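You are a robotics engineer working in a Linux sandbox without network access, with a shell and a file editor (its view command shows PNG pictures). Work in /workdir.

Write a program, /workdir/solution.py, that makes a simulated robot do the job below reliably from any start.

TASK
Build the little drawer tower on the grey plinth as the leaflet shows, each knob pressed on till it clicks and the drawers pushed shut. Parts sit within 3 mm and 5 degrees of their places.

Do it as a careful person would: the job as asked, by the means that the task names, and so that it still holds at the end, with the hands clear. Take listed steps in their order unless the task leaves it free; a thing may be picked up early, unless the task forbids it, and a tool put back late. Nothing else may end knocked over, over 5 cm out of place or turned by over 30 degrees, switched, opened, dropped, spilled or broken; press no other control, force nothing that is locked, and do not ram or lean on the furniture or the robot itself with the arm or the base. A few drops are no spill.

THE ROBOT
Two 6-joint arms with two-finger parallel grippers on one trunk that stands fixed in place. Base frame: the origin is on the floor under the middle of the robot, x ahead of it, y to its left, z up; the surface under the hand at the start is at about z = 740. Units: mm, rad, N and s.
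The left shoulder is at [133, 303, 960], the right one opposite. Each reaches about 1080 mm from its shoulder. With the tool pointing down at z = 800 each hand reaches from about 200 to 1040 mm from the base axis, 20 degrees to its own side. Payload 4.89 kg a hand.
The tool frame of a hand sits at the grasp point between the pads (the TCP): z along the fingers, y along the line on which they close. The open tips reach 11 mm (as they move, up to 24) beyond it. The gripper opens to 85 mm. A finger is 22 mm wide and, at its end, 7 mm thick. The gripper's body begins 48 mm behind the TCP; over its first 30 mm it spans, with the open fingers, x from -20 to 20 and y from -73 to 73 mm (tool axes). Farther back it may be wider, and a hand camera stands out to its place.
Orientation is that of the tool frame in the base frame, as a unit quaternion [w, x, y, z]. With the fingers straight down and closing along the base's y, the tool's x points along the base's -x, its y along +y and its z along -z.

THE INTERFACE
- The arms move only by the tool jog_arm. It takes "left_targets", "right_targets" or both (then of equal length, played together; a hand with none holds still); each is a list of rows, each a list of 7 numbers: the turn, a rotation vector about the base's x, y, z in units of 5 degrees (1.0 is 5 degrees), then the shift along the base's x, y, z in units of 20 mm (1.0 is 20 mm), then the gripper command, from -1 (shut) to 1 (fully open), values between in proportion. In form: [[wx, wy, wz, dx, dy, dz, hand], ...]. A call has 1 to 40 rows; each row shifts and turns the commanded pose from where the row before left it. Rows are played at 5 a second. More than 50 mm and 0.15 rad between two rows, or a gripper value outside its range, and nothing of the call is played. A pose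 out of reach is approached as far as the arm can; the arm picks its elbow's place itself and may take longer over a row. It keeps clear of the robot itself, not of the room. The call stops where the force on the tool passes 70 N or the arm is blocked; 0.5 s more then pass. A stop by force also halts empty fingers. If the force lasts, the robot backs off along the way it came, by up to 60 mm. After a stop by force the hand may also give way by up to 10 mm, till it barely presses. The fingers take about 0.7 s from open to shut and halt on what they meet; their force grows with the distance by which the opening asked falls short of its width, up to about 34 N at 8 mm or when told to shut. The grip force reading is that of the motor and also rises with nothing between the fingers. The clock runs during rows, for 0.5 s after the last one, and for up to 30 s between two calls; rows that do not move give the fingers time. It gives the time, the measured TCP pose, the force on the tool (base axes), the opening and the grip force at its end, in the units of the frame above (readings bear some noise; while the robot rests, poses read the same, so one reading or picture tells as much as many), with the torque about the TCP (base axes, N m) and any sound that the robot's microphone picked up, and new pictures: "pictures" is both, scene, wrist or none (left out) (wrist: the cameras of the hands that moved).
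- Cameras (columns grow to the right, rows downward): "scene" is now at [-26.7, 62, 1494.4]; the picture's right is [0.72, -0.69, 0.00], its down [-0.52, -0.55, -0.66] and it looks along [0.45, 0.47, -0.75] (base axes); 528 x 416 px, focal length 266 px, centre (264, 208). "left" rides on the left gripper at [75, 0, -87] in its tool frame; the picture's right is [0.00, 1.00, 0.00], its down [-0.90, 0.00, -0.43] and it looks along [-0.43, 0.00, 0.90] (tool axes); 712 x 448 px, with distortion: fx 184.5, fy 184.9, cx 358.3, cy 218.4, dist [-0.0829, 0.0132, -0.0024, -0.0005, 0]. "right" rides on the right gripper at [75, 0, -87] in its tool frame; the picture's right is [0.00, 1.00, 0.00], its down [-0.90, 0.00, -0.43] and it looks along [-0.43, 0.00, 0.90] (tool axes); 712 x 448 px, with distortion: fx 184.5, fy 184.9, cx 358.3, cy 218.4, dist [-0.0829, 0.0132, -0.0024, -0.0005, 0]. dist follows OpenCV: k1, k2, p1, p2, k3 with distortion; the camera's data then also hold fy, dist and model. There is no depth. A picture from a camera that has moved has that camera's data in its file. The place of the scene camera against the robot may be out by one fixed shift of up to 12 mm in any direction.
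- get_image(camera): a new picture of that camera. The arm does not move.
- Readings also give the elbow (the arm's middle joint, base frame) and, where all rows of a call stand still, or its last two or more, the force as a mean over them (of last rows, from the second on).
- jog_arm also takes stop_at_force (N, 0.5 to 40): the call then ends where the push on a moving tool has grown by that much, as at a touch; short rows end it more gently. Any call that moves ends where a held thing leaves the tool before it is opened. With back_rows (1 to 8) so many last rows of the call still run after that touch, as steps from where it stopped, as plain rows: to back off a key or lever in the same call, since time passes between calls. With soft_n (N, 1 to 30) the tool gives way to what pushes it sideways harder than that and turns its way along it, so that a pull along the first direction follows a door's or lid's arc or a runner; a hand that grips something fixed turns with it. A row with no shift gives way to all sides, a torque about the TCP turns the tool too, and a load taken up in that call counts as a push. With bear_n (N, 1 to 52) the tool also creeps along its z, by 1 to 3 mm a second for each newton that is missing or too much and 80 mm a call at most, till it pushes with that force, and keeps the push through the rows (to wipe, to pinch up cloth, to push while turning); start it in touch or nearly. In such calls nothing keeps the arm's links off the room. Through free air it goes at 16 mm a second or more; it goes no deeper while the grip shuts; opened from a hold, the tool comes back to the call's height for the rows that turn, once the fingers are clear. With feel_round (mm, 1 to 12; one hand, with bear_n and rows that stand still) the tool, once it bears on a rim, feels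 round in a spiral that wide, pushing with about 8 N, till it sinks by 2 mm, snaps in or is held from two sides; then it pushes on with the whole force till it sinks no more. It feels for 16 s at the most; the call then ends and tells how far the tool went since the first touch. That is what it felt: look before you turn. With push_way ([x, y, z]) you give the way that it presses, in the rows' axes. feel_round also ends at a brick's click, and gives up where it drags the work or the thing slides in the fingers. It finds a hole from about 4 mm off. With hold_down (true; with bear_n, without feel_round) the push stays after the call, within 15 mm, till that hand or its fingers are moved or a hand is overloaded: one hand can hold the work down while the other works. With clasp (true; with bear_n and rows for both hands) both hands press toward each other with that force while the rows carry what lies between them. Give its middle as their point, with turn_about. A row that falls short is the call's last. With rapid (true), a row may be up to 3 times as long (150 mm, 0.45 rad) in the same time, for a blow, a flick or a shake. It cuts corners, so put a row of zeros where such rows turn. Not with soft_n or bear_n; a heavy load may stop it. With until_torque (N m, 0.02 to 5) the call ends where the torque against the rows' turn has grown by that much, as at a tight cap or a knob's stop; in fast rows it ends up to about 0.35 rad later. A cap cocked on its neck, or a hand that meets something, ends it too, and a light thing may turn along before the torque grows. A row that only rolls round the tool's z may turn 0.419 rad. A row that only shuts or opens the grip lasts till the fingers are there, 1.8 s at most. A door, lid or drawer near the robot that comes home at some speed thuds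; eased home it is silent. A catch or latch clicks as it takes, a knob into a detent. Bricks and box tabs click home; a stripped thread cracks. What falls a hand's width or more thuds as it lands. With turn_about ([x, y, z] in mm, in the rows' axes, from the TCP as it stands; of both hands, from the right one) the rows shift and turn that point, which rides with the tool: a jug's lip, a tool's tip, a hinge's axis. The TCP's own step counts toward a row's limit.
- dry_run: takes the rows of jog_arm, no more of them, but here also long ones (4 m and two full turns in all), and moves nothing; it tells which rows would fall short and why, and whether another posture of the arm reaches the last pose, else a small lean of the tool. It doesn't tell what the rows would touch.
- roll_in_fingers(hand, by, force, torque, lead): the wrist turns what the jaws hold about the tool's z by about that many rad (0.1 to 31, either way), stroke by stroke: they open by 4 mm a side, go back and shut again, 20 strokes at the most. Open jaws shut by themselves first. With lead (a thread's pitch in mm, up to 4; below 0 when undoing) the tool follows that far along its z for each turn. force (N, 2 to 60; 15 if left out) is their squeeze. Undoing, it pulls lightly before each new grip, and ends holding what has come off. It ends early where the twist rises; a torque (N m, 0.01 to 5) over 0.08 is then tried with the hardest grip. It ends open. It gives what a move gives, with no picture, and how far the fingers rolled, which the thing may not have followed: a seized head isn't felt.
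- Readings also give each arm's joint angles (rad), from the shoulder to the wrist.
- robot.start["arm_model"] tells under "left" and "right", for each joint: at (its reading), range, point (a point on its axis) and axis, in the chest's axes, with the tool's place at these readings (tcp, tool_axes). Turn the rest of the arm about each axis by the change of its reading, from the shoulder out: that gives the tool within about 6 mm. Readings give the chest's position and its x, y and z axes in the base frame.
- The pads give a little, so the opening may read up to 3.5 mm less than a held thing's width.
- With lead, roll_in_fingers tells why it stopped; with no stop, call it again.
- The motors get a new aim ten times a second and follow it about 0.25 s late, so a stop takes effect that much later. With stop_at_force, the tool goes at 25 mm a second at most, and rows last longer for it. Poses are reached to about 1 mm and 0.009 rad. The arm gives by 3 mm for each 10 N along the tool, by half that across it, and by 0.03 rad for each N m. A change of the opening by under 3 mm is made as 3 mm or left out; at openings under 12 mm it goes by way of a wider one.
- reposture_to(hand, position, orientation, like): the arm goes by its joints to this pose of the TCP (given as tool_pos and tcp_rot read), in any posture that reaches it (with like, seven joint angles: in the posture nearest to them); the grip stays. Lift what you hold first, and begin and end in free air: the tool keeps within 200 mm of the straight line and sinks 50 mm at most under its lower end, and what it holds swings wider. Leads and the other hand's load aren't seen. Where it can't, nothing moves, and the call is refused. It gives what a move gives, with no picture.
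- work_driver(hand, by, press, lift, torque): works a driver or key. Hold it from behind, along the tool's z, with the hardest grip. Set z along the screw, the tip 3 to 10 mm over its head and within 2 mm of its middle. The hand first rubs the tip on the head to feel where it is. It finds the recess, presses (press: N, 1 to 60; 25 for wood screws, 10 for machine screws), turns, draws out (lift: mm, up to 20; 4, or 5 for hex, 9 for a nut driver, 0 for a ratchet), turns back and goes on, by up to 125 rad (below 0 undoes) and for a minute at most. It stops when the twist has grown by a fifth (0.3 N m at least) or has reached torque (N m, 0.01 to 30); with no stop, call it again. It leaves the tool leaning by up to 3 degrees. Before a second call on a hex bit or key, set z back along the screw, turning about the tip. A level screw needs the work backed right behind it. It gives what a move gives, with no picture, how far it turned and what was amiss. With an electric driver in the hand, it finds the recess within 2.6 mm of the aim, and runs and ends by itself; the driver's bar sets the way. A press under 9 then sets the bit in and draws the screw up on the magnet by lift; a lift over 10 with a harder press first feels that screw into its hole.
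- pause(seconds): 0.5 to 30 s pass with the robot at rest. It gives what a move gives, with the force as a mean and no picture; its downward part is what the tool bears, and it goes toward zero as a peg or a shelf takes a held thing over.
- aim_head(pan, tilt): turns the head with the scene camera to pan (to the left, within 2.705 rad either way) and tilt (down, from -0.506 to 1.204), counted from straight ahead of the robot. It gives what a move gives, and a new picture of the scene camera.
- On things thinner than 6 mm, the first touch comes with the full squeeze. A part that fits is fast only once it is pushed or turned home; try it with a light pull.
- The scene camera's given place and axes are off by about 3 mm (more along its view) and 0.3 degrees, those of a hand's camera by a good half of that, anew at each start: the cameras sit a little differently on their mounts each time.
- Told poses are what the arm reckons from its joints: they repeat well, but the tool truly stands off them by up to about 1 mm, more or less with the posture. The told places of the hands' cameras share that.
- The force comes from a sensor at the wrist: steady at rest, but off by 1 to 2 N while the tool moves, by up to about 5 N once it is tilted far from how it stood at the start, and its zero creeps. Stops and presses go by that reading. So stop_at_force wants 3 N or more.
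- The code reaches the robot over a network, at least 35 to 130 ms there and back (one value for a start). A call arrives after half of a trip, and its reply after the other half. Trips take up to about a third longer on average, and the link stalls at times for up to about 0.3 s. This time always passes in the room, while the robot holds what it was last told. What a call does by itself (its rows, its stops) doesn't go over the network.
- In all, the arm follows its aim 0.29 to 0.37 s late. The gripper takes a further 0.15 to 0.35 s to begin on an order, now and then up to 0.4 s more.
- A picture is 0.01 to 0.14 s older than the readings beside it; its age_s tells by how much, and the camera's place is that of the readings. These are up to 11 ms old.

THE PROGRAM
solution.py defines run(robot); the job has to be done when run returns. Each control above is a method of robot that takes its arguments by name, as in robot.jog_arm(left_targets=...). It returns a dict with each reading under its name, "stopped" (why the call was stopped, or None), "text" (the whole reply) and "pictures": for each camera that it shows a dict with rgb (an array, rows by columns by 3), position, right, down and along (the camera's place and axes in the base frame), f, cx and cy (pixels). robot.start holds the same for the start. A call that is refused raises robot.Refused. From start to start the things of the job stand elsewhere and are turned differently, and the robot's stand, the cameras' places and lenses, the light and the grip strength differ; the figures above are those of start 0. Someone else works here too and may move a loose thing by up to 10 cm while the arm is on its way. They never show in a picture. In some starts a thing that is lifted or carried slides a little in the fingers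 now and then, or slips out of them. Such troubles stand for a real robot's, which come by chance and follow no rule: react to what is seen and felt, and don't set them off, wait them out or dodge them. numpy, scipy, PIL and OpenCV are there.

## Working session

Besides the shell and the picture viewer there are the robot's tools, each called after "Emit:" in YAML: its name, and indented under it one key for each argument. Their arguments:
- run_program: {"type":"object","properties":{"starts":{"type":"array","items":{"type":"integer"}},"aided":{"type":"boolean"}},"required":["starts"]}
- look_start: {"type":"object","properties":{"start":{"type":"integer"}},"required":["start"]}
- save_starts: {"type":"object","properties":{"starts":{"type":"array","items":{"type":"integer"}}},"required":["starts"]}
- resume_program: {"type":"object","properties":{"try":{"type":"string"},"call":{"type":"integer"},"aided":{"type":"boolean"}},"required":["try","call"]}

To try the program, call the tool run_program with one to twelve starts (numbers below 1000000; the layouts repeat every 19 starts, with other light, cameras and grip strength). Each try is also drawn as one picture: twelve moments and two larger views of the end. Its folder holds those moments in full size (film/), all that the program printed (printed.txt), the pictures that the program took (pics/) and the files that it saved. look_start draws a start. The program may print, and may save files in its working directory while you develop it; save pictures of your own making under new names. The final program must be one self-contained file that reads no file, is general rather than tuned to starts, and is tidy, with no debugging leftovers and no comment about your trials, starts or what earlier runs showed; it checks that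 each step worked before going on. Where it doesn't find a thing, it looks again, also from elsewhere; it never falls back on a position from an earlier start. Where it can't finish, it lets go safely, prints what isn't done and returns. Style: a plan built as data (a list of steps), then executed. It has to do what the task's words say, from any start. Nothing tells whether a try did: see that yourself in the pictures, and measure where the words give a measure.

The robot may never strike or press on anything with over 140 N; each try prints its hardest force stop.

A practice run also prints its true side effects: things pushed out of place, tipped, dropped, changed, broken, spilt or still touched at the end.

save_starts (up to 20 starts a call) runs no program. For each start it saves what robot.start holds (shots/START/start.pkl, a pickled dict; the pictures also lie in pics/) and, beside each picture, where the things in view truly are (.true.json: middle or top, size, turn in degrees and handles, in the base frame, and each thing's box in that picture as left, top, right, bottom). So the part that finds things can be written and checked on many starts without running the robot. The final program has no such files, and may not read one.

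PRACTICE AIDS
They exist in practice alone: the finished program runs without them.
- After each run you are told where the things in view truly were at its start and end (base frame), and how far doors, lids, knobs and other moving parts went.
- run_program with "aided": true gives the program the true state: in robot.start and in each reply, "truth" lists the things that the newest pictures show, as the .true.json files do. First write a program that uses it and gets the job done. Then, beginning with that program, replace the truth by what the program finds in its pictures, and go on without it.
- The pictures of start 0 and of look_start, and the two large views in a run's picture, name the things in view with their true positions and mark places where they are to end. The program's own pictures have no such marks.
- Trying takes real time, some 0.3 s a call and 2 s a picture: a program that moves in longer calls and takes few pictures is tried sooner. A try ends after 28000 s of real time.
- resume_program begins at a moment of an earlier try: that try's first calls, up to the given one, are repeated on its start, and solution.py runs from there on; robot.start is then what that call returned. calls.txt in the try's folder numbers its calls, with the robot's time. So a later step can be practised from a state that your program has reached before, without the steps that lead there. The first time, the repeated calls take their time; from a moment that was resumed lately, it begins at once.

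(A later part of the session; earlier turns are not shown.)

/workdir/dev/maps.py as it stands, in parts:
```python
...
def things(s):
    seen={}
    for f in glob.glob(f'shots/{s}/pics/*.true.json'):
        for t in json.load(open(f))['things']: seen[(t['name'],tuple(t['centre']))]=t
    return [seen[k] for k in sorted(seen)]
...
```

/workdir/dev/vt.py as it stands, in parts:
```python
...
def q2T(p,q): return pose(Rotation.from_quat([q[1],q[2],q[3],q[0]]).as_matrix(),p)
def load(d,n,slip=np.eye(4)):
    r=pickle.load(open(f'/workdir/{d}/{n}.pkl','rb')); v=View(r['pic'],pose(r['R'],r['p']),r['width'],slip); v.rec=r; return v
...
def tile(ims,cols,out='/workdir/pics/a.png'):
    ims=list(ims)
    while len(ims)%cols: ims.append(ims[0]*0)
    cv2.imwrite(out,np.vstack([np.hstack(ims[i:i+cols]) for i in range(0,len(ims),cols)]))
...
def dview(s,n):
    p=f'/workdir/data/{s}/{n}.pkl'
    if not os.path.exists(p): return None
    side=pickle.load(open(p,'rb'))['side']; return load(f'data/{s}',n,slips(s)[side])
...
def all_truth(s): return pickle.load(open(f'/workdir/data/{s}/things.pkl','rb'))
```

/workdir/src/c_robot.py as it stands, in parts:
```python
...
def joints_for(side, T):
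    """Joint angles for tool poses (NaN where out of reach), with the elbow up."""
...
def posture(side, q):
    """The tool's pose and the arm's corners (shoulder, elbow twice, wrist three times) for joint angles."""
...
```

```bash
cd /workdir; cat src/c_robot.py src/d_vision.py
```

```text
# ---------------------------------------------------------------- the robot's build

UPPER_ARM, FOREARM, OFFSET, WRIST, HAND = 425.0, 392.0, 134.0, 100.0, 242.0
MOUNT = np.array([60.0, 420.0, 960.0])                # of the left arm; the right one is its mirror image
MIRROR = {'left': np.array([1.0, 1.0, 1.0]), 'right': np.array([1.0, -1.0, 1.0])}
LENS = np.array([75.0, 0.0, -87.0])                   # the hand camera in the tool's axes
FULL_OPENING = 85.0


def joints_for(side, T):
    """Joint angles for tool poses (NaN where out of reach), with the elbow up."""
    z, x = T[..., :3, 2] * MIRROR[side], T[..., :3, 0] * MIRROR[side]
    d = T[..., :3, 3] * MIRROR[side] - HAND * z - MOUNT
    with np.errstate(invalid='ignore'):
        pan = np.arctan2(d[..., 1], d[..., 0]) + np.arcsin(OFFSET / np.hypot(d[..., 0], d[..., 1]))
        ahead = heading(np.degrees(pan))
        pitch = np.arctan2(-np.sum(z * ahead, -1), -z[..., 2])
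        out, up = np.sum(d * ahead, -1) - WRIST * np.cos(pitch), d[..., 2] + WRIST * np.sin(pitch)
        elbow = np.arccos((out ** 2 + up ** 2 - UPPER_ARM ** 2 - FOREARM ** 2) / (2 * UPPER_ARM * FOREARM))
        lift = np.arctan2(out, up) - np.arctan2(FOREARM * np.sin(elbow), UPPER_ARM + FOREARM * np.cos(elbow))
        swing = np.arccos(np.clip(-np.sum(z * np.cross(Z, ahead), -1), -1, 1))
    link = ahead * np.cos(pitch)[..., None] - Z * np.sin(pitch)[..., None]
    roll = np.arctan2(np.sum(np.cross(z, link) * x, -1), -np.sum(link * x, -1))
    return np.stack([-pan, lift, elbow, lift + elbow - pitch, swing, roll], -1)


def posture(side, q):
    """The tool's pose and the arm's corners (shoulder, elbow twice, wrist three times) for joint angles."""
    pan, lift, elbow, bend, swing, roll = np.moveaxis(q, -1, 0)[..., None]
    ahead = heading(np.degrees(-pan[..., 0]))
    across, pitch = np.cross(Z, ahead), lift + elbow - bend

    def lean(angle):
        return ahead * np.sin(angle) + Z * np.cos(angle)

    link = lean(pitch + math.pi / 2)
    corners = np.cumsum([MOUNT - 138 * across, UPPER_ARM * lean(lift), 131 * across, FOREARM * lean(lift + elbow),
                         -127 * across, WRIST * link], 0)
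    z = -across * np.cos(swing) - lean(pitch) * np.sin(swing)
    x = -link * np.cos(roll) + np.cross(z, link) * np.sin(roll)
    m = MIRROR[side]
    return aim(z * m, x * m, (corners[-1] + HAND * z) * m), np.moveaxis(corners, 0, -2) * m


def fingertip(opening):
    """How far the tips reach beyond the TCP; the fingers swing on links."""
    return math.sqrt(57.5 ** 2 - (opening / 2 - 5.6) ** 2) - 33.0


def pads(opening):
    """The two fingertips as a camera sees them: a dark pad on a lighter holder each."""
    tip = fingertip(opening) + 0.35
    return Shape([block((-10.8, 10.8), (s * (opening / 2 + inner), s * (opening / 2 + outer)), (tip - 37.2, tip))
                  for s in (-1, 1) for inner, outer in ((0.15, 1.45), (1.85, 6.85))], piece=7.0)


def hand_balls(opening):
    """The hand as balls (x, y, z, radius) in the tool's axes: the fingers, and the rest with the camera."""
    tip, half = fingertip(opening), opening / 2
    fingers = [(x, s * (half + 3.7), tip - back, 5.5) for s in (-1, 1) for x in (-7, 7) for back in (4, 14, 24)]
    rest = [(0, 0, -105, 42), (0, 0, -145, 42), (0, 0, -190, 42), (45, 0, -100, 22), (72, 0, -92, 24)]
    for s in (-1, 1):
        rest += [(x, s * (half + 8), tip - 43, 11) for x in (-10, 10)]
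        rest += [(0, s * (half + 10), tip - 30, 12), (0, s * (half + 22), tip - 49, 15),
                 (0, s * (half / 2 + 10), -52, 22), (0, s * (half / 2 + 38), -57, 17),
                 (0, s * 54, -76, 20), (0, s * 20, -76, 26)]
    return np.array(fingers, float), np.array(rest, float)


# ---------------------------------------------------------------- seeing

Fit = namedtuple('Fit', 'pose support seen spread')   # support: share of the visible edges that the pictures show

SIGHT = 750.0                                         # a camera tells little of what lies further off


class View:
    """A hand camera's picture with its geometry. `slip` corrects the camera's told place on the hand."""

    def __init__(self, picture, tool, opening, slip=np.eye(4)):
        self.rgb = np.ascontiguousarray(picture['rgb'], np.float32)
        told = pose(np.array([picture['right'], picture['down'], picture['along']]).T, picture['position'])
        self.camera = tool @ slip @ inverse(tool) @ aim(told[:3, 2], told[:3, 0], told[:3, 3])
        self.eye, self.tool, self.opening = self.camera[:3, 3], tool, opening
        self.focal = np.array([picture['f'], picture.get('fy', picture['f'])])
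        self.centre = np.array([picture['cx'], picture['cy']]) - 0.5
        self.distortion = picture.get('dist', [0.0] * 5)
        self.pads = pads(opening)
        self.hsv = cv2.cvtColor(cv2.GaussianBlur(self.rgb, (0, 0), 0.8), cv2.COLOR_RGB2HSV)

    def project(self, points):
        """Pixels of points; those behind the camera land far outside the picture."""
        local = (points - self.eye) @ self.camera[:3, :3]
        depth = np.maximum(local[..., 2], 1e-3 * np.linalg.norm(local, axis=-1) + 1e-6)
        x, y = np.clip(local[..., 0] / depth, -4, 4), np.clip(local[..., 1] / depth, -4, 4)
        k1, k2, p1, p2, k3 = self.distortion
        r2 = x * x + y * y
        scale = 1 + r2 * (k1 + r2 * (k2 + r2 * k3))
        return np.stack([x * scale + 2 * p1 * x * y + p2 * (r2 + 2 * x * x),
                         y * scale + p1 * (r2 + 2 * y * y) + 2 * p2 * x * y], -1) * self.focal + self.centre

    def frames(self, pixels):
        return np.all((pixels > 4) & (pixels < np.array(self.rgb.shape[1::-1]) - 5), -1)

    def behind_hand(self, points):
        to_tool = inverse(self.tool)
        eye, local = carry(to_tool, self.eye[None])[0], carry(to_tool, points)
        balls = np.array([b for b in hand_balls(self.opening)[1] if b[0] < 40])
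        rays, offsets = local - eye, balls[:, :3] - eye
        nearest = unit(rays) @ offsets.T
        hit = (np.sum(offsets ** 2, -1) - nearest ** 2 < (balls[:, 3] + 1) ** 2) & (nearest > 0)
        hidden = (hit & (nearest < np.linalg.norm(rays, axis=-1)[..., None] + 10)).any(-1)
        return hidden | self.pads.hides(eye, local, 1.2)

    def in_sight(self, points, others):
        clear = self.frames(self.project(points)) & ~self.behind_hand(points)
        for other, where in others:
            back = inverse(where)
            clear[clear] = ~other.hides(carry(back, self.eye[None])[0], carry(back, points[clear]), -0.4)
        return clear

    def sample(self, pixels, image=None, method=cv2.INTER_LINEAR):
        image = self.rgb if image is None else image
        grid = pixels.reshape(len(pixels), -1, 2).astype(np.float32)
        values = cv2.remap(image, grid, None, method, borderMode=cv2.BORDER_REPLICATE)
        return values.reshape(pixels.shape[:-1] + image.shape[2:])

    def rays(self, pixels):
        lens = np.array([[self.focal[0], 0, self.centre[0]], [0, self.focal[1], self.centre[1]], [0, 0, 1]])
        flat = cv2.undistortPointsIter(pixels[:, None], lens, np.array(self.distortion, float), None, None,
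                                       (cv2.TERM_CRITERIA_COUNT, 25, 0))[:, 0]
        return unit(np.column_stack([flat, np.ones(len(flat))]) @ self.camera[:3, :3].T)

    def edgels(self):
        """Rays through the picture's edge pixels, and rays one pixel further along each edge."""
        level = 600 * np.log(cv2.GaussianBlur(self.rgb, (0, 0), 0.7) + 35)
        gx, gy = (cv2.Sobel(level, cv2.CV_32F, *order) for order in ((1, 0), (0, 1)))
        rows, columns = np.nonzero(cv2.Canny(gx.astype(np.int16), gy.astype(np.int16), 90, 170, L2gradient=True))
        xx, xy, yy = (cv2.blur(g.sum(-1), (3, 3))[rows, columns] for g in (gx * gx, gx * gy, gy * gy))
        along = heading(np.degrees(0.5 * np.arctan2(2 * xy, xx - yy)) + 90)[:, :2]
        pixels = np.column_stack([columns, rows]).astype(float)
        rays = self.rays(pixels)
        free = ~self.behind_hand(self.eye + 400 * rays)
        return rays[free], self.rays(pixels + along)[free]

    def edgels_on(self, height):
        """Where the edge pixels would lie on a level plane, and their directions there in degrees."""
        rays, further = self.edgels
        near = (height - self.eye[2]) * rays[:, 2] > (height - self.eye[2]) ** 2 / SIGHT
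        a, b = (self.eye[:2] + r[near, :2] * (height - self.eye[2]) / r[near, 2:] for r in (rays, further))
        return a, np.degrees(np.arctan2(*(b - a).T[::-1]))

    def edges(self, shape, T, others):
        """The shape's edge points in the base frame, their directions, which are in sight and which are grooves."""
        points, along, _, shows = shape.seen_from(carry(inverse(T), self.eye[None])[0])
        points, along = carry(T, points), along @ T[:3, :3].T
        if shape is not self.pads:
            shows[shows] = self.in_sight(points[shows], others)
        rows = shows.sum(1) >= 3
        return points[rows], along[rows], shows[rows], shape.groove[rows]


def steps_near(view, points, along, shows, groove, pivot, doubt):
    """For each edge piece: how its pixel moves with the pose, and the steps in the picture that lie near it."""
    pixels = view.project(points)
    rates = np.stack([view.project(points + 0.1 * axis) - pixels for axis in (X, Y, Z)], -1) / 0.1
    tangent = np.einsum('cpij,cpj->cpi', rates, along)
    normal = unit(tangent) @ [[0, -1], [1, 0]]
    gain = np.einsum('cpi,cpij->cpj', normal, rates)
    share = (shows / shows.sum(1, keepdims=True))[..., None]
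    motion = np.sum(np.concatenate([gain, np.cross(points - pivot, gain)], -1) * share, 1)
    reach = np.clip(2.5 * np.linalg.norm(motion @ doubt, axis=1) + 2, 3, 16)
    offsets = np.arange(-2 * math.ceil(reach.max()) - 2, 2 * math.ceil(reach.max()) + 3) / 2
    strips = view.sample(pixels[:, :, None] + normal[:, :, None] * offsets[:, None], method=cv2.INTER_CUBIC)
    profile = np.sum(strips * share[..., None], 1)
    slope = np.linalg.norm(profile[:, 2:] - profile[:, :-2], axis=-1)
    before, here, after = slope[:, :-2], slope[:, 1:-1], slope[:, 2:]
    places = offsets[2:-2] + 0.25 * (before - after) / np.minimum(before - 2 * here + after, -1e-6)
    contrast = here / (np.linalg.norm(profile[:, 2:-2], axis=-1) + 60)
    strength = contrast ** 2 / (contrast ** 2 + 0.025 ** 2) * (0.7 + 0.3 * np.minimum(contrast / 0.15, 1))
    strength *= (here > before) & (here >= after) & (np.abs(offsets[2:-2]) <= reach[:, None])
    best = np.argsort(-strength, 1)[:, :6]
    length = np.linalg.norm(pixels[:, -1] - pixels[:, 0], axis=-1) * shows.mean(1)
    return (motion, np.take_along_axis(places, best, 1), np.take_along_axis(strength, best, 1),
            np.minimum(length / 8, 1) * np.where(groove, 0.5, 1))


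def fit(shape, guess, views, mm, degrees, others=(), axes=np.eye(3), rounds=3):
    """The pose near the guess at which the shape's edges meet those in the views.

    mm and degrees tell how far off the guess may be along and about each of the axes; others may hide the shape.
    """
    doubt = np.kron(np.eye(2), axes) * np.concatenate([np.broadcast_to(mm, 3), np.radians(np.broadcast_to(degrees, 3))])
    centre = carry(guess, shape.middle[None])[0]
    state, T, wide = np.zeros(6), guess, True
    for _ in range(rounds):
        pivot = carry(T, shape.middle[None])[0]
        sights = [(view, *view.edges(shape, T, others)) for view in views]
        found = [steps_near(*sight, pivot, doubt * (1 if wide else 0.15)) for sight in sights if len(sight[1])]
        if not found:
            return Fit(guess, 0.0, 0.0, np.full(3, np.inf))
        motion, places, strength, weight = map(np.concatenate, zip(*found))
        motion = motion @ doubt
        trials = state + np.random.default_rng(0).normal(size=(60 if wide else 1, 6)) * wide
        trials[0] = state
        for blur in (2.5, 2.0, 1.5, 1.1, 0.8, 0.6, 0.5) if wide else (0.8, 0.6, 0.5, 0.45):
            misses = places - ((trials - state) @ motion.T)[..., None]
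            pull = strength * np.exp(-0.5 * (misses / blur) ** 2)
            pull *= weight[:, None] / (pull.sum(-1, keepdims=True) + 0.25) / blur ** 2
            stiffness = np.einsum('tc,ci,cj->tij', pull.sum(-1), motion, motion, optimize=True) + np.eye(6)
            force = np.sum(pull * misses, -1) @ motion - trials
            trials = trials + np.linalg.solve(stiffness, force[..., None])[..., 0]
        misses = places - ((trials - state) @ motion.T)[..., None]
        matched = np.max(strength * np.exp(-0.5 * (misses / 0.6) ** 2), -1) @ weight
        best = np.argmax(matched - 0.25 * np.sum(trials ** 2, 1))
        wide = wide and np.abs(motion @ (trials[best] - state)).max() > 5
        state = trials[best]
        change = doubt @ state
        T = pose(Rotation.from_rotvec(change[3:]).as_matrix(), centre + change[:3]) @ shift(-centre) @ guess
    spread = np.sqrt(np.diag(doubt @ np.linalg.inv(stiffness[best]) @ doubt.T))[:3]
    return Fit(T, matched[best] / weight.sum(), weight.sum(), spread)


def judge(shape, T, views, others):
    """Support and amount of the edges seen at a pose, allowing each view its own small error."""
    fits = [fit(shape, T, [view], 0.8, 0.3, others, rounds=1) for view in views]
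    seen = sum(f.seen for f in fits)
    return sum(f.support * f.seen for f in fits) / max(seen, 1e-6), seen


def tint(hue):
    """Tells how much each pixel looks like plastic of this hue."""
    def likeness(view):
        off = np.abs((view.hsv[..., 0] - hue + 180) % 360 - 180)
        return np.clip((32 - off) / 8, 0, 1) * np.clip((view.hsv[..., 1] - 0.1) / 0.1, 0, 1)
    return likeness


def grey(view):
    """Tells how much each pixel looks grey or white under the room's light."""
    return np.clip((0.36 - view.hsv[..., 1]) / 0.1, 0, 1)


def coverage(shape, T, views, likeness, others):
    """How much of what shows of the shape has the right colour."""
    inner = shape.middle + 0.8 * shape.half * (np.indices((5, 5, 5)).reshape(3, -1).T / 2 - 1)
    values = [0.5]
    for view in views:
        spots = carry(T, inner[shape.hides(carry(inverse(T), view.eye[None])[0], inner, 2.0)])
        spots = spots[view.in_sight(spots, others)]
        if len(spots):
            values += list(view.sample(view.project(spots), likeness(view)).ravel())
    return float(np.mean(values))


def likely_places(shape, rest, likeness, views, region, turns, count):
    """Poses in the region (lowest and highest x, y) at which the shape's level upper edges meet edges in the views.

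    rest is the shape's pose when it lies around the origin; it is tried at the headings in turns.
    """
    points, along, out, shows = shape.seen_from(carry(inverse(rest), 5000 * Z[None])[0])
    points, along, out = carry(rest, points[:, 2]), along[:, 2] @ rest[:3, :3].T, out[:, 2] @ rest[:3, :3].T
    keep = shows[:, 2] & ~shape.groove & (out[:, 2] > (0.3 if shape.half.max() > 20 else -0.3))
    points, angles = points[keep], np.degrees(np.arctan2(along[keep, 1], along[keep, 0]))
    slanted = np.abs(along[keep, 2]) > 0.45
    cell = float(np.clip(shape.half.max() / 18, 1.5, 5))
    border = int(np.linalg.norm(points[:, :2], axis=1).max() / cell) + 2
    corner = np.asarray(region[0], float) - border * cell
    size = ((region[1] - np.asarray(region[0])) / cell).astype(int) + 1
    grid = corner + cell * np.moveaxis(np.indices(size + 2 * border), 0, -1)
    heights = DESK_HEIGHT + TRAY_FLOOR / 2 + cell * np.round(points[:, 2] / cell)
    maps, colour = {}, 0
    for height in np.unique(heights):
        votes, watchers, colour = np.zeros((13,) + grid.shape[:2], np.float32), 0.3, 0
        plane = np.dstack([grid, np.full(grid.shape[:2], height)])
        for view in views:
            pixels = view.project(plane)
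            sight = view.frames(pixels) & (np.linalg.norm(plane - view.eye, axis=-1) < SIGHT)
            free = cv2.resize(np.float32(~view.behind_hand(plane[::4, ::4])), sight.shape[::-1])
            weight = sight * free * np.float32((300 / np.maximum(np.linalg.norm(plane - view.eye, axis=-1), 300)) ** 2)
            spots, directions = view.edgels_on(height)
            index = np.round((spots - corner) / cell).astype(int)
            inside = np.all((index >= 0) & (index < grid.shape[:2]), 1)
            marks = np.zeros(votes.shape, np.float32)
            for nudge in (-8, 8):
                marks[np.round((directions[inside] + nudge) / 15).astype(int) % 12, *index[inside].T] = 1
            marks[12] = marks.max(0)
            for layer, mark in zip(votes, marks):
                layer += weight * (0.3 * mark + 0.7 * cv2.dilate(mark, np.ones((3, 3), np.uint8)))
            watchers, colour = watchers + weight, colour + weight * view.sample(pixels, likeness(view))
        maps[height], colour = votes / watchers, colour / watchers
    scores = np.zeros((len(turns), *size), np.float32)
    for score, yaw in zip(scores, turns):
        offsets = np.round(carry(turn(Z, yaw), points)[:, :2] / cell).astype(int) + border
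        layers = np.where(slanted, 12, np.round((angles + yaw) / 15).astype(int) % 12)
        for (i, j), layer, height in zip(offsets, layers, heights):
            score += maps[height][layer, i:i + size[0], j:j + size[1]]
    if shape.half.max() < 100:
        scores *= 0.3 + cv2.blur(colour, (7, 7))[border:-border, border:-border]
    places = []
    for _ in range(count):
        k, i, j = np.unravel_index(scores.argmax(), scores.shape)
        if scores[k, i, j] <= 0:
            break
        places.append(shift([*grid[i + border, j + border], DESK_HEIGHT + TRAY_FLOOR / 2]) @ turn(Z, turns[k]) @ rest)
        alike = np.abs((turns - turns[k] + 180) % 360 - 180) < 25
        scores[alike, max(i - 5, 0):i + 6, max(j - 5, 0):j + 6] = 0
    return places
```

```bash
cd /workdir; cat dev/vt.py dev/base.py; cat solution.py | tail -80
```

```text
import sys,pickle,json,glob,os,time
sys.path.insert(0,'/workdir/dev')
for f in sorted(glob.glob('/workdir/src/*.py')): exec(compile(open(f).read(),f,'exec'))
def truth_pose(t):
    n=t['name']; c=np.array(t['centre'],float); R=turn(Z,t.get('yaw',0))
    if 'plinth' in n: return 'plinth',PLINTH,shift([*c[:2],t['foot_top_z'][0]])@R
    if n=='tower frame': return 'frame',FRAME,shift([*c[:2],t['foot_top_z'][0]])@R
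    if n=='tower top': return 'top',TOP,shift([*c[:2],t['foot_top_z'][0]])@R
    if 'little' in n: return n.split()[1],DRAWER,shift([*c[:2],t['foot_top_z'][0]])@R@turn(X,-90)@shift([0,-112,-20.5])
    if 'knob' in n: return 'knob',KNOB,shift([*c[:2],t['foot_top_z'][0]])@R
    return None
def q2T(p,q): return pose(Rotation.from_quat([q[1],q[2],q[3],q[0]]).as_matrix(),p)
def load(d,n,slip=np.eye(4)):
    r=pickle.load(open(f'/workdir/{d}/{n}.pkl','rb')); v=View(r['pic'],pose(r['R'],r['p']),r['width'],slip); v.rec=r; return v
def start_view(s,side,slip=np.eye(4)):
    d=pickle.load(open(f'/workdir/shots/{s}/start.pkl','rb'))
    return View(d['pictures'][side],q2T(d[side+'_tool_pos'],d[side+'_tcp_rot']),d[side+'_gripper_width'],slip)
def overlay(v,items,box=None,sc=3,others=None,label=''):
    if box is None:
        px=np.vstack([v.project(carry(T,s.corners)) for s,T in items]); c=np.clip((px.min(0)+px.max(0))/2,[110,80],[600,368]).astype(int); box=(c[0]-110,c[1]-80,c[0]+110,c[1]+80)
    im=cv2.resize(v.rgb[box[1]:box[3],box[0]:box[2],::-1].clip(0,255).astype(np.uint8),None,fx=sc,fy=sc,interpolation=cv2.INTER_CUBIC)
    for k,(s,T) in enumerate(items):
        p,a,sh,_=v.edges(s,T,[o for j,o in enumerate(items) if j!=k] if others is None else others)
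        for u in (v.project(p[sh])-box[:2]+0.5)*sc-0.5: cv2.circle(im,(int(u[0]*16),int(u[1]*16)),12,[(0,0,255),(0,255,0),(255,0,0),(0,255,255)][k%4],-1,cv2.LINE_AA,4)
    cv2.putText(im,str(label),(5,22),0,.7,(0,0,255),2)
    return im
def tile(ims,cols,out='/workdir/pics/a.png'):
    ims=list(ims)
    while len(ims)%cols: ims.append(ims[0]*0)
    cv2.imwrite(out,np.vstack([np.hstack(ims[i:i+cols]) for i in range(0,len(ims),cols)]))
np.set_printoptions(precision=2,suppress=True,linewidth=170)
def tune(score,d,steps,passes=3):
    d=dict(d); best=score(d)
    for p in range(passes):
        for k in steps:
            h=steps[k]/(1+p*0.5)
            for _ in range(4):
                a,b=score({**d,k:d[k]-h}),score({**d,k:d[k]+h})
                if max(a,b)<=best:
                    x=d[k]+0.5*h*(a-b)/min(a-2*best+b,-1e-9); s=score({**d,k:x})
                    if s>best: d[k],best=x,s
                    break
                d[k],best=(d[k]-h,a) if a>b else (d[k]+h,b)
        print({k:round(float(v),2) for k,v in d.items()},round(best,4),flush=True)
    return d
_slips={}
def slips(s):
    if s not in _slips:
        out={}
        for side in('left','right'):
            v=start_view(s,side); f=fit(v.pads,v.tool,[v],2.5,0.1,axes=v.tool[:3,:3]); out[side]=inverse(f.pose)@v.tool
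        _slips[s]=out
    return _slips[s]
def dview(s,n):
    p=f'/workdir/data/{s}/{n}.pkl'
    if not os.path.exists(p): return None
    side=pickle.load(open(p,'rb'))['side']; return load(f'data/{s}',n,slips(s)[side])
def dthings(s): return [x for x in map(truth_pose,pickle.load(open(f'/workdir/data/{s}/things.pkl','rb'))) if x]
def resting(shape,R):
    c=carry(R,shape.corners); return shift([-c[:,0].mean(),-c[:,1].mean(),-c[:,2].min()])@R
def all_truth(s): return pickle.load(open(f'/workdir/data/{s}/things.pkl','rb'))
import numpy as np, cv2, pickle, math
from scipy.spatial.transform import Rotation as Rot

def unit(v):
    v=np.asarray(v,float); return v/np.linalg.norm(v)
def q2R(q): return Rot.from_quat([q[1],q[2],q[3],q[0]]).as_matrix()
def R2q(R):
    x,y,z,w=Rot.from_matrix(R).as_quat(); return [float(w),float(x),float(y),float(z)]
def frame(z,x):
    z=unit(z); x=np.asarray(x,float); x=unit(x-z*(x@z)); return np.column_stack([x,np.cross(z,x),z])
def dirn(deg): return np.array([math.cos(math.radians(deg)),math.sin(math.radians(deg)),0.])
UP=np.array([0,0,1.])
CAM=np.array([75.,0,-87])
class Arm:
    def __init__(s,robot,side):
        s.r=robot; s.side=side; s.take(robot.start); s.g=s.width/85*2-1 if s.width<84 else 1; s.n=0; s.cp=s.p.copy(); s.cR=s.R.copy()
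    def take(s,rep):
        s.rep=rep; s.p=np.array(rep[s.side+'_tool_pos'],float); s.R=q2R(rep[s.side+'_tcp_rot']); s.width=rep[s.side+'_gripper_width']; s.F=np.array(rep[s.side+'_contact_force']); s.q=rep[s.side+'_joint angles']
    def go(s,p=None,R=None,g=None,step=40,astep=0.13,hold=0,**kw):
        p=s.cp if p is None else np.asarray(p,float); R=s.cR if R is None else R
        if g is not None: s.g=g
        d=p-s.cp; w=Rot.from_matrix(R@s.cR.T).as_rotvec(); s.cp=p.copy(); s.cR=R.copy()
        n=max(1,math.ceil(np.linalg.norm(d)/step),math.ceil(np.linalg.norm(w)/astep))
        rows=[list(w/n/math.radians(5))+list(d/n/20)+[s.g]]*n+[[0]*6+[s.g]]*hold
        rows=[[float(x) for x in r] for r in rows]
        for i in range(0,len(rows),40):
            rep=s.r.jog_arm(**{s.side+'_targets':rows[i:i+40]},**kw); s.take(rep)
            if rep['stopped'] or 'bear_n' in kw: s.cp=s.p.copy(); s.cR=s.R.copy()
            if rep['stopped']: print('STOP',rep['stopped'][:60]); break
        if np.linalg.norm(s.p-s.cp)>4: raise RuntimeError(f'short {s.p} {s.cp} {rep["text"]}')
        return rep
    def shot(s,name):
        rep=s.r.get_image(camera=s.side); pic=rep['pictures'][s.side]
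        pickle.dump(dict(pic=pic,p=s.p,R=s.R,truth=rep.get('truth'),width=s.width),open(name+'.pkl','wb'))
        return pic
    def say(s,t=''):
        print(t,s.side,s.p.round(1),'F',s.F,'w',s.width,'q',s.q)
def tool(yaw,tilt=0):
    """camera side (tool x) points along yaw; tilt>0: fingers lean towards the camera's side (camera looks more straight down)"""
    d=dirn(yaw); t=math.radians(tilt)
    return frame(-UP*math.cos(t)+d*math.sin(t),d)
def look(A,name,target,yaw,tilt,dist,ang=0):
    """put target on the ray ang degrees from tool z (towards the camera axis) at dist from the camera"""
    R=tool(yaw,tilt); a=math.radians(ang); ray=R@np.array([-math.sin(a),0,math.cos(a)])
    p=np.asarray(target,float)-ray*dist-R@CAM
    A.go(p,R); A.say(name); A.shot(name)
def G(w): return w/85*2-1
def Rz(deg): return Rot.from_euler('z',deg,degrees=True).as_matrix()
def extra(rep):
    keys=('clock','left_','right_','chest','head pan','left joints','right joints')
    return [l for l in rep['text'].split('\n') if not l.startswith(keys) and not l.startswith('stopped in')]
def goto(A,p,R,tag='',n=2,**kw):
    for i in range(n):
        rep=A.go(p,R,**kw)
        e=A.p-p; w=Rot.from_matrix(A.R@R.T).as_rotvec()
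        print(tag,'err',e.round(2),np.degrees(w).round(2),'F',A.F,extra(rep))
def touch(A,d,f=5,step=2,**kw):
    rep=A.go(A.cp+np.asarray(d,float),step=step,stop_at_force=f,**kw); print('  touch ->',A.p,'F',A.F,'T',rep[A.side+'_ft_torque'],extra(rep)); return rep
def joint(A,p,R):
    q0=ik(A.side,A.cp,A.cR); q1=ik(A.side,np.asarray(p,float),R)
    if not np.isfinite(q1).all() or abs(q1[5])>3.03: return False
    n=int(max(np.abs(q1-q0)/np.array([.045,.05,.06,.1,.1,.12])))+2
    while True:
        P,Rs,_=fk(A.side,q0+(q1-q0)*np.linspace(0,1,n+1)[:,None])
        d=np.diff(P,axis=0); w=Rot.from_matrix(Rs[1:]@Rs[:-1].transpose(0,2,1)).as_rotvec()
        if np.linalg.norm(d,axis=1).max()<48 and np.linalg.norm(w,axis=1).max()<.145: break
        n+=1
    rows=np.c_[w/math.radians(5),d/20,np.full(n,A.g)].tolist()+[[0]*6+[A.g]]
    for i in range(0,len(rows),40): rep=A.r.jog_arm(**{A.side+'_targets':rows[i:i+40]}); A.take(rep)
    A.cp,A.cR=P[-1],Rs[-1]
    if rep['stopped'] or extra(rep) or np.linalg.norm(A.p-A.cp)>4: print('!!',A.p,A.cp,extra(rep))
    return True
def vlook(A,name,target,yaw,tilt,dist,ang=0):
    R=tool(yaw,tilt); a=math.radians(ang); ray=R@np.array([-math.sin(a),0,math.cos(a)])
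    if joint(A,np.asarray(target,float)-ray*dist-R@CAM,R): A.shot(name)
        if np.linalg.norm(d,axis=1).max()<48 and np.linalg.norm(w,axis=1).max()<.145: break
        n+=1
    rows=np.c_[w/math.radians(5),d/20,np.full(n,A.g)].tolist()+[[0]*6+[A.g]]
    for i in range(0,len(rows),40): rep=A.r.jog_arm(**{A.side+'_targets':rows[i:i+40]}); A.take(rep)
    A.cp,A.cR=P[-1],Rs[-1]
    if rep['stopped'] or extra(rep) or np.linalg.norm(A.p-A.cp)>4: print('!!',A.p,A.cp,extra(rep))
    return True
def vlook(A,name,target,yaw,tilt,dist,ang=0):
    R=tool(yaw,tilt); a=math.radians(ang); ray=R@np.array([-math.sin(a),0,math.cos(a)])
    if joint(A,np.asarray(target,float)-ray*dist-R@CAM,R): A.shot(name)
import numpy as np, math
UPPER, FORE, SIDE, WRIST, HAND = 425., 392., 134., 100., 242.
BASE = np.array([60., 420., 960.])
MIR = np.array([1., -1., 1.])
def ik(side, p, R):
    p=np.asarray(p,float); z=R[...,:,2]; x=R[...,:,0]
    if side=='right': p,z,x=p*MIR,z*MIR,x*MIR
    d=p-HAND*z-BASE
    r=np.hypot(d[...,0],d[...,1])
    with np.errstate(invalid='ignore'):
        a=np.arctan2(d[...,1],d[...,0])+np.arcsin(SIDE/r)
        u=np.stack([np.cos(a),np.sin(a),0*a],-1); n=np.stack([-np.sin(a),np.cos(a),0*a],-1)
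        q5=np.arccos(np.clip(-(z*n).sum(-1),-1,1))
        phi=np.arctan2(-(z*u).sum(-1),-z[...,2])
        h=(d*u).sum(-1)-WRIST*np.cos(phi); v=d[...,2]+WRIST*np.sin(phi)
        q3=np.arccos((h*h+v*v-UPPER**2-FORE**2)/(2*UPPER*FORE))
        q2=np.arctan2(h,v)-np.arctan2(FORE*np.sin(q3),UPPER+FORE*np.cos(q3))
    a5=u*np.cos(phi)[...,None]-np.array([0,0,1.])*np.sin(phi)[...,None]
    q6=np.arctan2((np.cross(z,a5)*x).sum(-1),-(a5*x).sum(-1))
    return np.stack([-a,q2,q3,q2+q3-phi,q5,q6],-1)
def fk(side,q):
    q=np.asarray(q,float); a=-q[...,0]; Z=np.array([0,0,1.])
    u=np.stack([np.cos(a),np.sin(a),0*a],-1); n=np.stack([-np.sin(a),np.cos(a),0*a],-1)
    def ray(t): return u*np.sin(t)[...,None]+Z*np.cos(t)[...,None]
    phi=q[...,1]+q[...,2]-q[...,3]
    sh=BASE-138*n; el=sh+UPPER*ray(q[...,1]); el2=el+131*n; w1=el2+FORE*ray(q[...,1]+q[...,2]); w2=w1-127*n
    a5=ray(phi+np.pi/2); w3=w2+WRIST*a5
    z=-n*np.cos(q[...,4])[...,None]-ray(phi)*np.sin(q[...,4])[...,None]
    x=-a5*np.cos(q[...,5])[...,None]+np.cross(z,a5)*np.sin(q[...,5])[...,None]
    p=w3+HAND*z
    pts=np.stack([BASE+0*n,sh,el,el2,w1,w2,w3,p],-2)
    if side=='right': p,z,x,pts=p*MIR,z*MIR,x*MIR,pts*MIR
    return p,np.stack([x,np.cross(z,x),z],-1),pts
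def run(robot):
    L=Arm(robot,'left'); R=Arm(robot,'right')
    things={}
    def note(rep):
        for t in rep.get('truth') or []: things[(t['name'],tuple(t['centre']))]=t
    note(robot.start)
    def shot(A,name):
        rep=robot.get_image(camera=A.side); note(rep)
        pickle.dump(dict(pic=rep['pictures'][A.side],p=A.p,R=A.R,truth=rep.get('truth'),width=A.width,side=A.side),open(name+'.pkl','wb'))
    def out(A,xy):
        b=np.array([60,420 if A.side=='left' else -420]); d=np.array(xy[:2])-b
        return math.degrees(math.atan2(d[1],d[0]))+180
    def view(A,name,p,tilt,turn=0):
        if joint(A,p,tool(out(A,p)+turn,-tilt)) and name: shot(A,name)
    for A in (L,R): A.go(np.r_[A.p[:2],1100])
    view(R,None,[450,-450,1100],0)
    view(L,'s0',[450,600,1100],10)
    view(L,'s1',[720,330,1100],15)
    view(L,'s2',[620,120,1100],15)
    view(L,None,[450,550,1100],0)
    view(R,'s3',[560,-250,1100],10)
    view(R,'s4',[680,20,1100],15)
    view(R,None,[450,-450,1100],0)
    rep=robot.get_image(camera='scene'); note(rep)
    pickle.dump(dict(pic=rep['pictures']['scene'],truth=rep.get('truth')),open('scene.pkl','wb'))
    mid=lambda k:np.mean([t['centre'] for t in things.values() if k in t['name']],0)
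    def close(A,name,c,tilt,dist,turn=0): 
        Rt=tool(out(A,c)+turn,-tilt); ray=Rt@np.array([-math.sin(.17),0,math.cos(.17)])
        if joint(A,c-ray*dist-Rt@CAM,Rt): shot(A,name)
    close(L,'c0',mid('tower '),20,300)
    view(L,None,[600,350,1100],0)
    close(L,'c1',mid('plinth'),12,270)
    view(L,None,[600,300,1100],0)
    view(L,None,[450,550,1100],0)
    close(R,'c2',mid('little'),0,250)
    close(R,'c3',mid('knob'),0,290,30)
    pickle.dump(list(things.values()),open('things.pkl','wb'))
```

```bash
cd /workdir; cat dev/maps.py dev/dims.py; python -c "
import pickle
for t in pickle.load(open('data/0/things.pkl','rb')): print(t)
"
```

```text
import json,pickle,glob,cv2,numpy as np,math
def things(s):
    seen={}
    for f in glob.glob(f'shots/{s}/pics/*.true.json'):
        for t in json.load(open(f))['things']: seen[(t['name'],tuple(t['centre']))]=t
    return [seen[k] for k in sorted(seen)]
if __name__=='__main__':
    ims=[]
    for s in range(19):
        d=pickle.load(open(f'shots/{s}/start.pkl','rb')); pic=d['pictures']['scene']
        res=4.; X,Y=np.meshgrid(np.arange(1500,-100,-res),np.arange(1300,-600,-res),indexing='ij')
        Q=(np.stack([X,Y,0*X+740],-1)-pic['position'])@np.array([pic['right'],pic['down'],pic['along']]).T
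        z=np.maximum(Q[...,2],1)
        im=cv2.remap(np.ascontiguousarray(pic['rgb'][:,:,::-1]),(Q[...,0]/z*pic['f']+pic['cx']).astype('f'),(Q[...,1]/z*pic['f']+pic['cy']).astype('f'),1)
        px=lambda p:(int((1300-p[1])/res),int((1500-p[0])/res))
        for t in things(s):
            a=math.radians(t['yaw']); ex=np.array([math.cos(a),math.sin(a)]); ey=np.array([-ex[1],ex[0]]); c=np.array(t['centre'][:2]); w,h=np.array(t['size'][:2])/2
            P=[px(c+ex*w*i+ey*h*j) for i,j in((1,1),(1,-1),(-1,-1),(-1,1))]
            cv2.polylines(im,[np.array(P)],True,(0,0,255),1)
        for y in(420,-420): cv2.circle(im,px((60,y)),15,(255,0,0),2)
        for k in('left','right'): cv2.circle(im,px(d[k+'_tool_pos']),5,(0,255,0),2)
        cv2.putText(im,str(s),(5,25),0,1,(0,255,255),2); ims.append(im)
    ims.append(ims[0]*0)
    cv2.imwrite('pics/a.png',np.vstack([np.hstack(ims[i:i+4]) for i in range(0,12,4)]))
    cv2.imwrite('pics/b.png',np.vstack([np.hstack(ims[i:i+4]) for i in range(12,20,4)]))
exec(open('/workdir/dev/vt.py').read())
which=sys.argv[1]
cases=[]
def add(v,th,lim):
    for k,(name,shape,T) in enumerate(th):
        kind='drawer' if shape is DRAWER else name
        if kind!=which or np.linalg.norm(v.eye-carry(T,shape.middle[None])[0])>lim: continue
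        others=[(b,c) for j,(a,b,c) in enumerate(th) if j!=k and np.linalg.norm(c[:3,3]-T[:3,3])<260]
        f=fit(shape,T,[v],(2,2,.5),(.3,.3,1),others)
        if f.seen>(5 if name=='knob' else 25): cases.append((v,T,others))
for s in range(19):
    for n in ('c0','c1','c2','c3'):
        v=dview(s,n)
        if v: add(v,dthings(s),{'top':400,'drawer':240,'knob':295}.get(which,330))
for n in 'p0 p1 p2 d0 d1 d2 d3 d4 k0 f0 f1 f2 f3 f4 t0 t1 t2 t3'.split():
    add(load('runs/004_start1',n,slips(1)['left']),dthings(1),250)
print(len(cases))
M={'plinth':(lambda d:Shape([block((-d['a'],d['a']),(-d['b'],d['b']),(d['z0'],d['h']),d['r'])]+[rod(x,y,(d['h'],d['ph']),d['pr']) for x in(-56,56) for y in(-52,52)]),dict(a=63,b=60,z0=0,h=10,r=3,pr=2.7,ph=16),dict(a=.4,b=.4,h=.5,z0=.5,r=1,pr=.3,ph=.7)),
'drawer':(lambda d:Shape([block((-d['a'],d['a']),(d['y0'],112),(20.5-d['h'],20.5+d['h']),d['r']),block((-d['sr'],d['sr']),(d['s'],d['y0']),(20.5-d['sr'],20.5+d['sr']),d['sr'],'y')],block((d['w']-d['a'],d['a']-d['w']),(d['y0']+d['w'],112-d['w']),(2,20.5+d['h']))),dict(a=48,y0=0,h=20.5,r=2.5,sr=3,s=-7,w=2),dict(a=.3,y0=.4,h=.3,r=.6,sr=.3,s=.6,w=.3)),
'frame':(lambda d:Shape([block((-d['i'],d['i']),(-d['f'],d['bi']),(0,d['fl'])),block((-d['i'],d['i']),(d['bi'],d['b']),(0,d['h']))]+[block((d['i']*s,d['o']*s),(-d['f'],d['b']),(0,d['h'])) for s in(-1,1)]+[rod(d['px']*x,d['py']*y,z,r) for x in(-1,1) for y in(-1,1) for z,r in(((0,d['h']),d['r']),((d['h'],d['ph']),d['pr']))]),dict(i=49,o=51.5,f=59,bi=56.5,b=59,fl=2.5,h=46,px=56,py=52,r=7,pr=2.7,ph=51),{k:.3 for k in 'i o f bi b fl h px py r pr ph'.split()}),
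'top':(lambda d:Shape([block((-d['a'],d['a']),(-d['b'],d['b']),(d['z'],d['h']),d['r'])]+[rod(x,y,(0,d['z']),6.6) for x in(-56,56) for y in(-52,52)]+[block((-48,48),(56.5*s,59*s),(0,d['z'])) for s in(-1,1)],block((d['w']-d['a'],d['a']-d['w']),(d['w']-d['b'],d['b']-d['w']),(13,d['h']),d['r']-d['w'])),dict(a=63.5,b=60.5,z=10,h=27,r=8,w=2.5),dict(a=.3,b=.3,z=.5,h=.4,r=.7,w=.3)),
'knob':(lambda d:Shape([rod(0,0,(0,d['n']),d['nr']),rod(0,0,(d['n'],d['h']),d['r'])],piece=8.),dict(n=7,nr=7,h=17,r=10.5),dict(n=.6,nr=.4,h=.5,r=.3))}
mk,d,steps=M[which]
def run(d):
    sh=mk(d); out=[]
    for v,T,o in cases:
        f=fit(sh,T,[v],(1.2,1.2,.4),(.2,.2,.7),o,rounds=2); e=carry(f.pose,sh.middle[None])[0]-carry(T,sh.middle[None])[0]
        out.append(np.r_[e,f.support,e@v.tool[:3,:3]])
    return np.array(out)
def score(d):
    o=run(d); return o[:,3].mean()-0.1*o[:,2].mean()**2
d=tune(score,d,steps,2)
o=run(d); print(which,'mean',o.mean(0),'sd',o.std(0))
{'name': 'grey plinth', 'centre': [540.0, 586.0, 748.0], 'size': [128.0, 122.0, 17.0], 'yaw': 32.0, 'tilt': 0, 'foot_top_z': [740.0, 757.0]}
{'name': 'tower frame', 'centre': [357.0, 790.0, 770.0], 'size': [126.0, 118.0, 53.0], 'yaw': -95.0, 'tilt': 0, 'foot_top_z': [744.0, 797.0]}
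{'name': 'little pink drawer', 'centre': [467.0, 392.0, 803.0], 'size': [96.0, 41.0, 119.0], 'yaw': -98.0, 'tilt': 0, 'foot_top_z': [744.0, 863.0]}
{'name': 'tower frame', 'centre': [371.0, 941.0, 770.0], 'size': [126.0, 118.0, 53.0], 'yaw': -95.0, 'tilt': 0, 'foot_top_z': [744.0, 797.0]}
{'name': 'little teal drawer', 'centre': [551.0, 381.0, 803.0], 'size': [96.0, 41.0, 119.0], 'yaw': -98.0, 'tilt': 0, 'foot_top_z': [744.0, 863.0]}
{'name': 'tower frame', 'centre': [509.0, 776.0, 770.0], 'size': [126.0, 118.0, 53.0], 'yaw': -95.0, 'tilt': 0, 'foot_top_z': [744.0, 797.0]}
{'name': 'little purple drawer', 'centre': [383.0, 404.0, 803.0], 'size': [96.0, 41.0, 119.0], 'yaw': -98.0, 'tilt': 0, 'foot_top_z': [744.0, 863.0]}
{'name': 'tower top', 'centre': [523.0, 927.0, 757.0], 'size': [128.0, 122.0, 27.0], 'yaw': -95.0, 'tilt': 0, 'foot_top_z': [744.0, 771.0]}
{'name': 'drawer knob', 'centre': [383.0, 298.0, 752.0], 'size': [21.0, 21.0, 17.0], 'yaw': 82.0, 'tilt': 0, 'foot_top_z': [744.0, 761.0]}
{'name': 'drawer knob', 'centre': [479.0, 253.0, 752.0], 'size': [21.0, 21.0, 17.0], 'yaw': -51.0, 'tilt': 0, 'foot_top_z': [744.0, 761.0]}
{'name': 'drawer knob', 'centre': [463.0, 311.0, 752.0], 'size': [21.0, 21.0, 17.0], 'yaw': 75.0, 'tilt': 0, 'foot_top_z': [744.0, 761.0]}
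{'name': 'drawer tray', 'centre': [461.0, 353.0, 745.0], 'size': [220.0, 270.0, 11.0], 'yaw': -98.0, 'tilt': 0, 'foot_top_z': [740.0, 751.0]}
{'name': 'frame tray', 'centre': [440.0, 858.0, 745.0], 'size': [310.0, 310.0, 11.0], 'yaw': -95.0, 'tilt': 0, 'foot_top_z': [740.0, 751.0]}
{'name': 'leaflet', 'centre': [850.0, 598.0, 873.0], 'size': [420.0, 193.0, 265.0], 'yaw': -99.0, 'tilt': 0, 'foot_top_z': [740.0, 1005.0]}
{'name': 'lilac pyjama shorts', 'centre': [639.0, 1124.0, 774.0], 'corners': [[534.0, 1179.0, 741.0], [565.0, 1031.0, 774.0], [788.0, 1086.0, 742.0], [763.0, 1205.0, 743.0]], 'top_z': 855.0, 'own_corners': [[629.0, 1078.0, 741.0], [758.0, 1087.0, 741.0], [757.0, 1191.0, 745.0], [609.0, 1217.0, 742.0]], 'lies_open': 0.18, 'neck': [715.0, 1144.0, 741.0]}
```

View /workdir/start0/pics/000_scene.png

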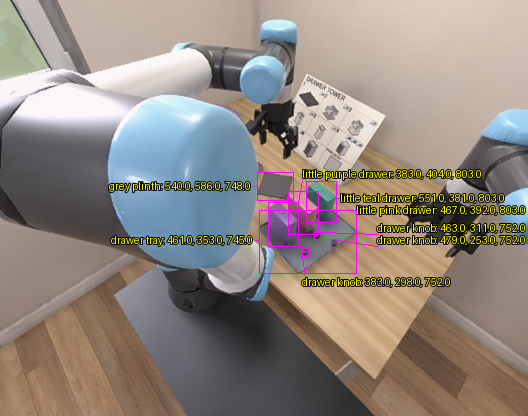

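```bash
cd /workdir; export OMP_NUM_THREADS=1 OPENBLAS_NUM_THREADS=1; cat > dev/t0.py <<'E'
exec(open('/workdir/dev/vt.py').read())
for s in range(19):
    th=all_truth(s)
    def g(k): return ' '.join(f"({t['centre'][0]:.0f},{t['centre'][1]:.0f},{t.get('yaw',0):.0f})" for t in th if k in t['name'])
    print(s,'P',g('plinth'),'L',g('leaflet'),'top',g('tower top'),'pk',g('pink'),'te',g('teal'),'pu',g('purple'))
# check kinematics
rng=np.random.default_rng(0)
for side in ('left','right'):
    q=np.c_[rng.uniform(-1,1,200),rng.uniform(-.4,1.3,200),rng.uniform(.3,2.2,200),rng.uniform(0,3,200),rng.uniform(.6,2.4,200),rng.uniform(-3,3,200)]
    T,c=posture(side,q); q2=joints_for(side,T); print(np.nanmedian(np.abs(q2-q),0),np.mean(np.abs(q2-q).max(1)<1e-6))
d=pickle.load(open('shots/0/start.pkl','rb'))
for side in('left','right'): print(joints_for(side,q2T(d[side+'_tool_pos'],d[side+'_tcp_rot'])),d[side+'_joint angles'])
E
python dev/t0.py; python - <<'E'
exec(open('/workdir/dev/vt.py').read())
ims=[cv2.resize(dview(s,n).rgb[:,:,::-1].clip(0,255).astype(np.uint8),None,fx=.62,fy=.62,interpolation=cv2.INTER_AREA) for s,n in [(0,'s0'),(0,'s1'),(0,'s2'),(2,'s1'),(2,'s2'),(2,'s4'),(7,'s1'),(7,'s3'),(7,'s4')]]
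tile(ims,3)
E
```

```text
0 P (540,586,32) L (850,598,-99) top (523,927,-95) pk (467,392,-98) te (551,381,-98) pu (383,404,-98)
1 P (533,166,139) L (886,99,-101) top (588,522,-91) pk (440,-15,-90) te (525,-15,-90) pu (355,-15,-90)
2 P (779,71,-135) L (1014,-169,-124) top (1076,289,-140) pk (604,24,-133) te (716,-172,-103) pu (543,82,-133)
3 P (857,15,-23) L (1062,-155,-143) top (1101,300,-135) pk (653,-35,-132) te (696,-106,51) pu (590,22,-132)
4 P (479,545,61) L (821,576,-93) top (595,895,-90) pk (490,342,-78) te (573,361,-78) pu (407,324,-78)
5 P (443,584,124) L (800,594,-82) top (526,926,-92) pk (447,385,-88) te (532,387,-88) pu (362,382,-88)
6 P (789,158,-84) L (968,-172,-120) top (1126,333,-135) pk (654,32,-135) te (714,-28,-135) pu (594,92,-135)
7 P (830,126,129) L (903,-185,-138) top (1076,338,-137) pk (662,1,-135) te (711,-85,-117) pu (602,61,-135)
8 P (814,-10,110) L (982,-238,-144) top (1103,217,-132) pk (654,-110,-135) te (714,-170,-135) pu (594,-49,-135)
9 P (587,512,138) L (872,487,-70) top (580,873,-92) pk (490,335,-90) te (659,228,-99) pu (405,335,-90)
10 P (799,64,-126) L (1063,-128,-125) top (1066,265,-135) pk (665,-72,-144) te (715,-141,-144) pu (616,-3,-144)
11 P (839,-9,140) L (1047,-360,-142) top (1101,230,-135) pk (662,-103,-146) te (692,-192,40) pu (615,-32,-146)
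12 P (868,97,-28) L (1042,-211,-138) top (1091,355,-137) pk (676,17,-136) te (735,-44,-136) pu (618,79,-136)
13 P (814,69,62) L (1087,-244,-139) top (1105,269,-134) pk (654,-15,-132) te (803,-139,35) pu (590,42,-132)
14 P (834,111,148) L (1091,-40,-144) top (1105,347,-135) pk (676,22,-138) te (706,-61,-89) pu (618,85,-138)
15 P (809,-4,-119) L (1028,-321,-133) top (1097,210,-138) pk (619,-74,-135) te (679,-134,-135) pu (559,-14,-135)
16 P (442,582,165) L (862,480,-99) top (543,926,-93) pk (452,393,-102) te (630,279,-105) pu (369,411,-102)
17 P (790,111,-22) L (989,-258,-128) top (1101,300,-135) pk (669,-28,-134) te (730,-87,-134) pu (608,31,-134)
18 P (845,77,-136) L (1086,-102,-142) top (1106,301,-137) pk (654,-32,-134) te (763,-197,-148) pu (592,27,-134)
[0. 0. 0. 0. 0. 0.] 0.985
[0. 0. 0. 0. 0. 0.] 0.985
[-0.56 -0.33  2.11  1.77  1.57 -0.56] [-0.56, -0.335, 0.0, 2.107, 1.772, 1.571, -0.559]
[0.63 0.32 1.55 1.88 1.57 0.63] [0.632, 0.325, 0.0, 1.553, 1.878, 1.571, 0.63]
```

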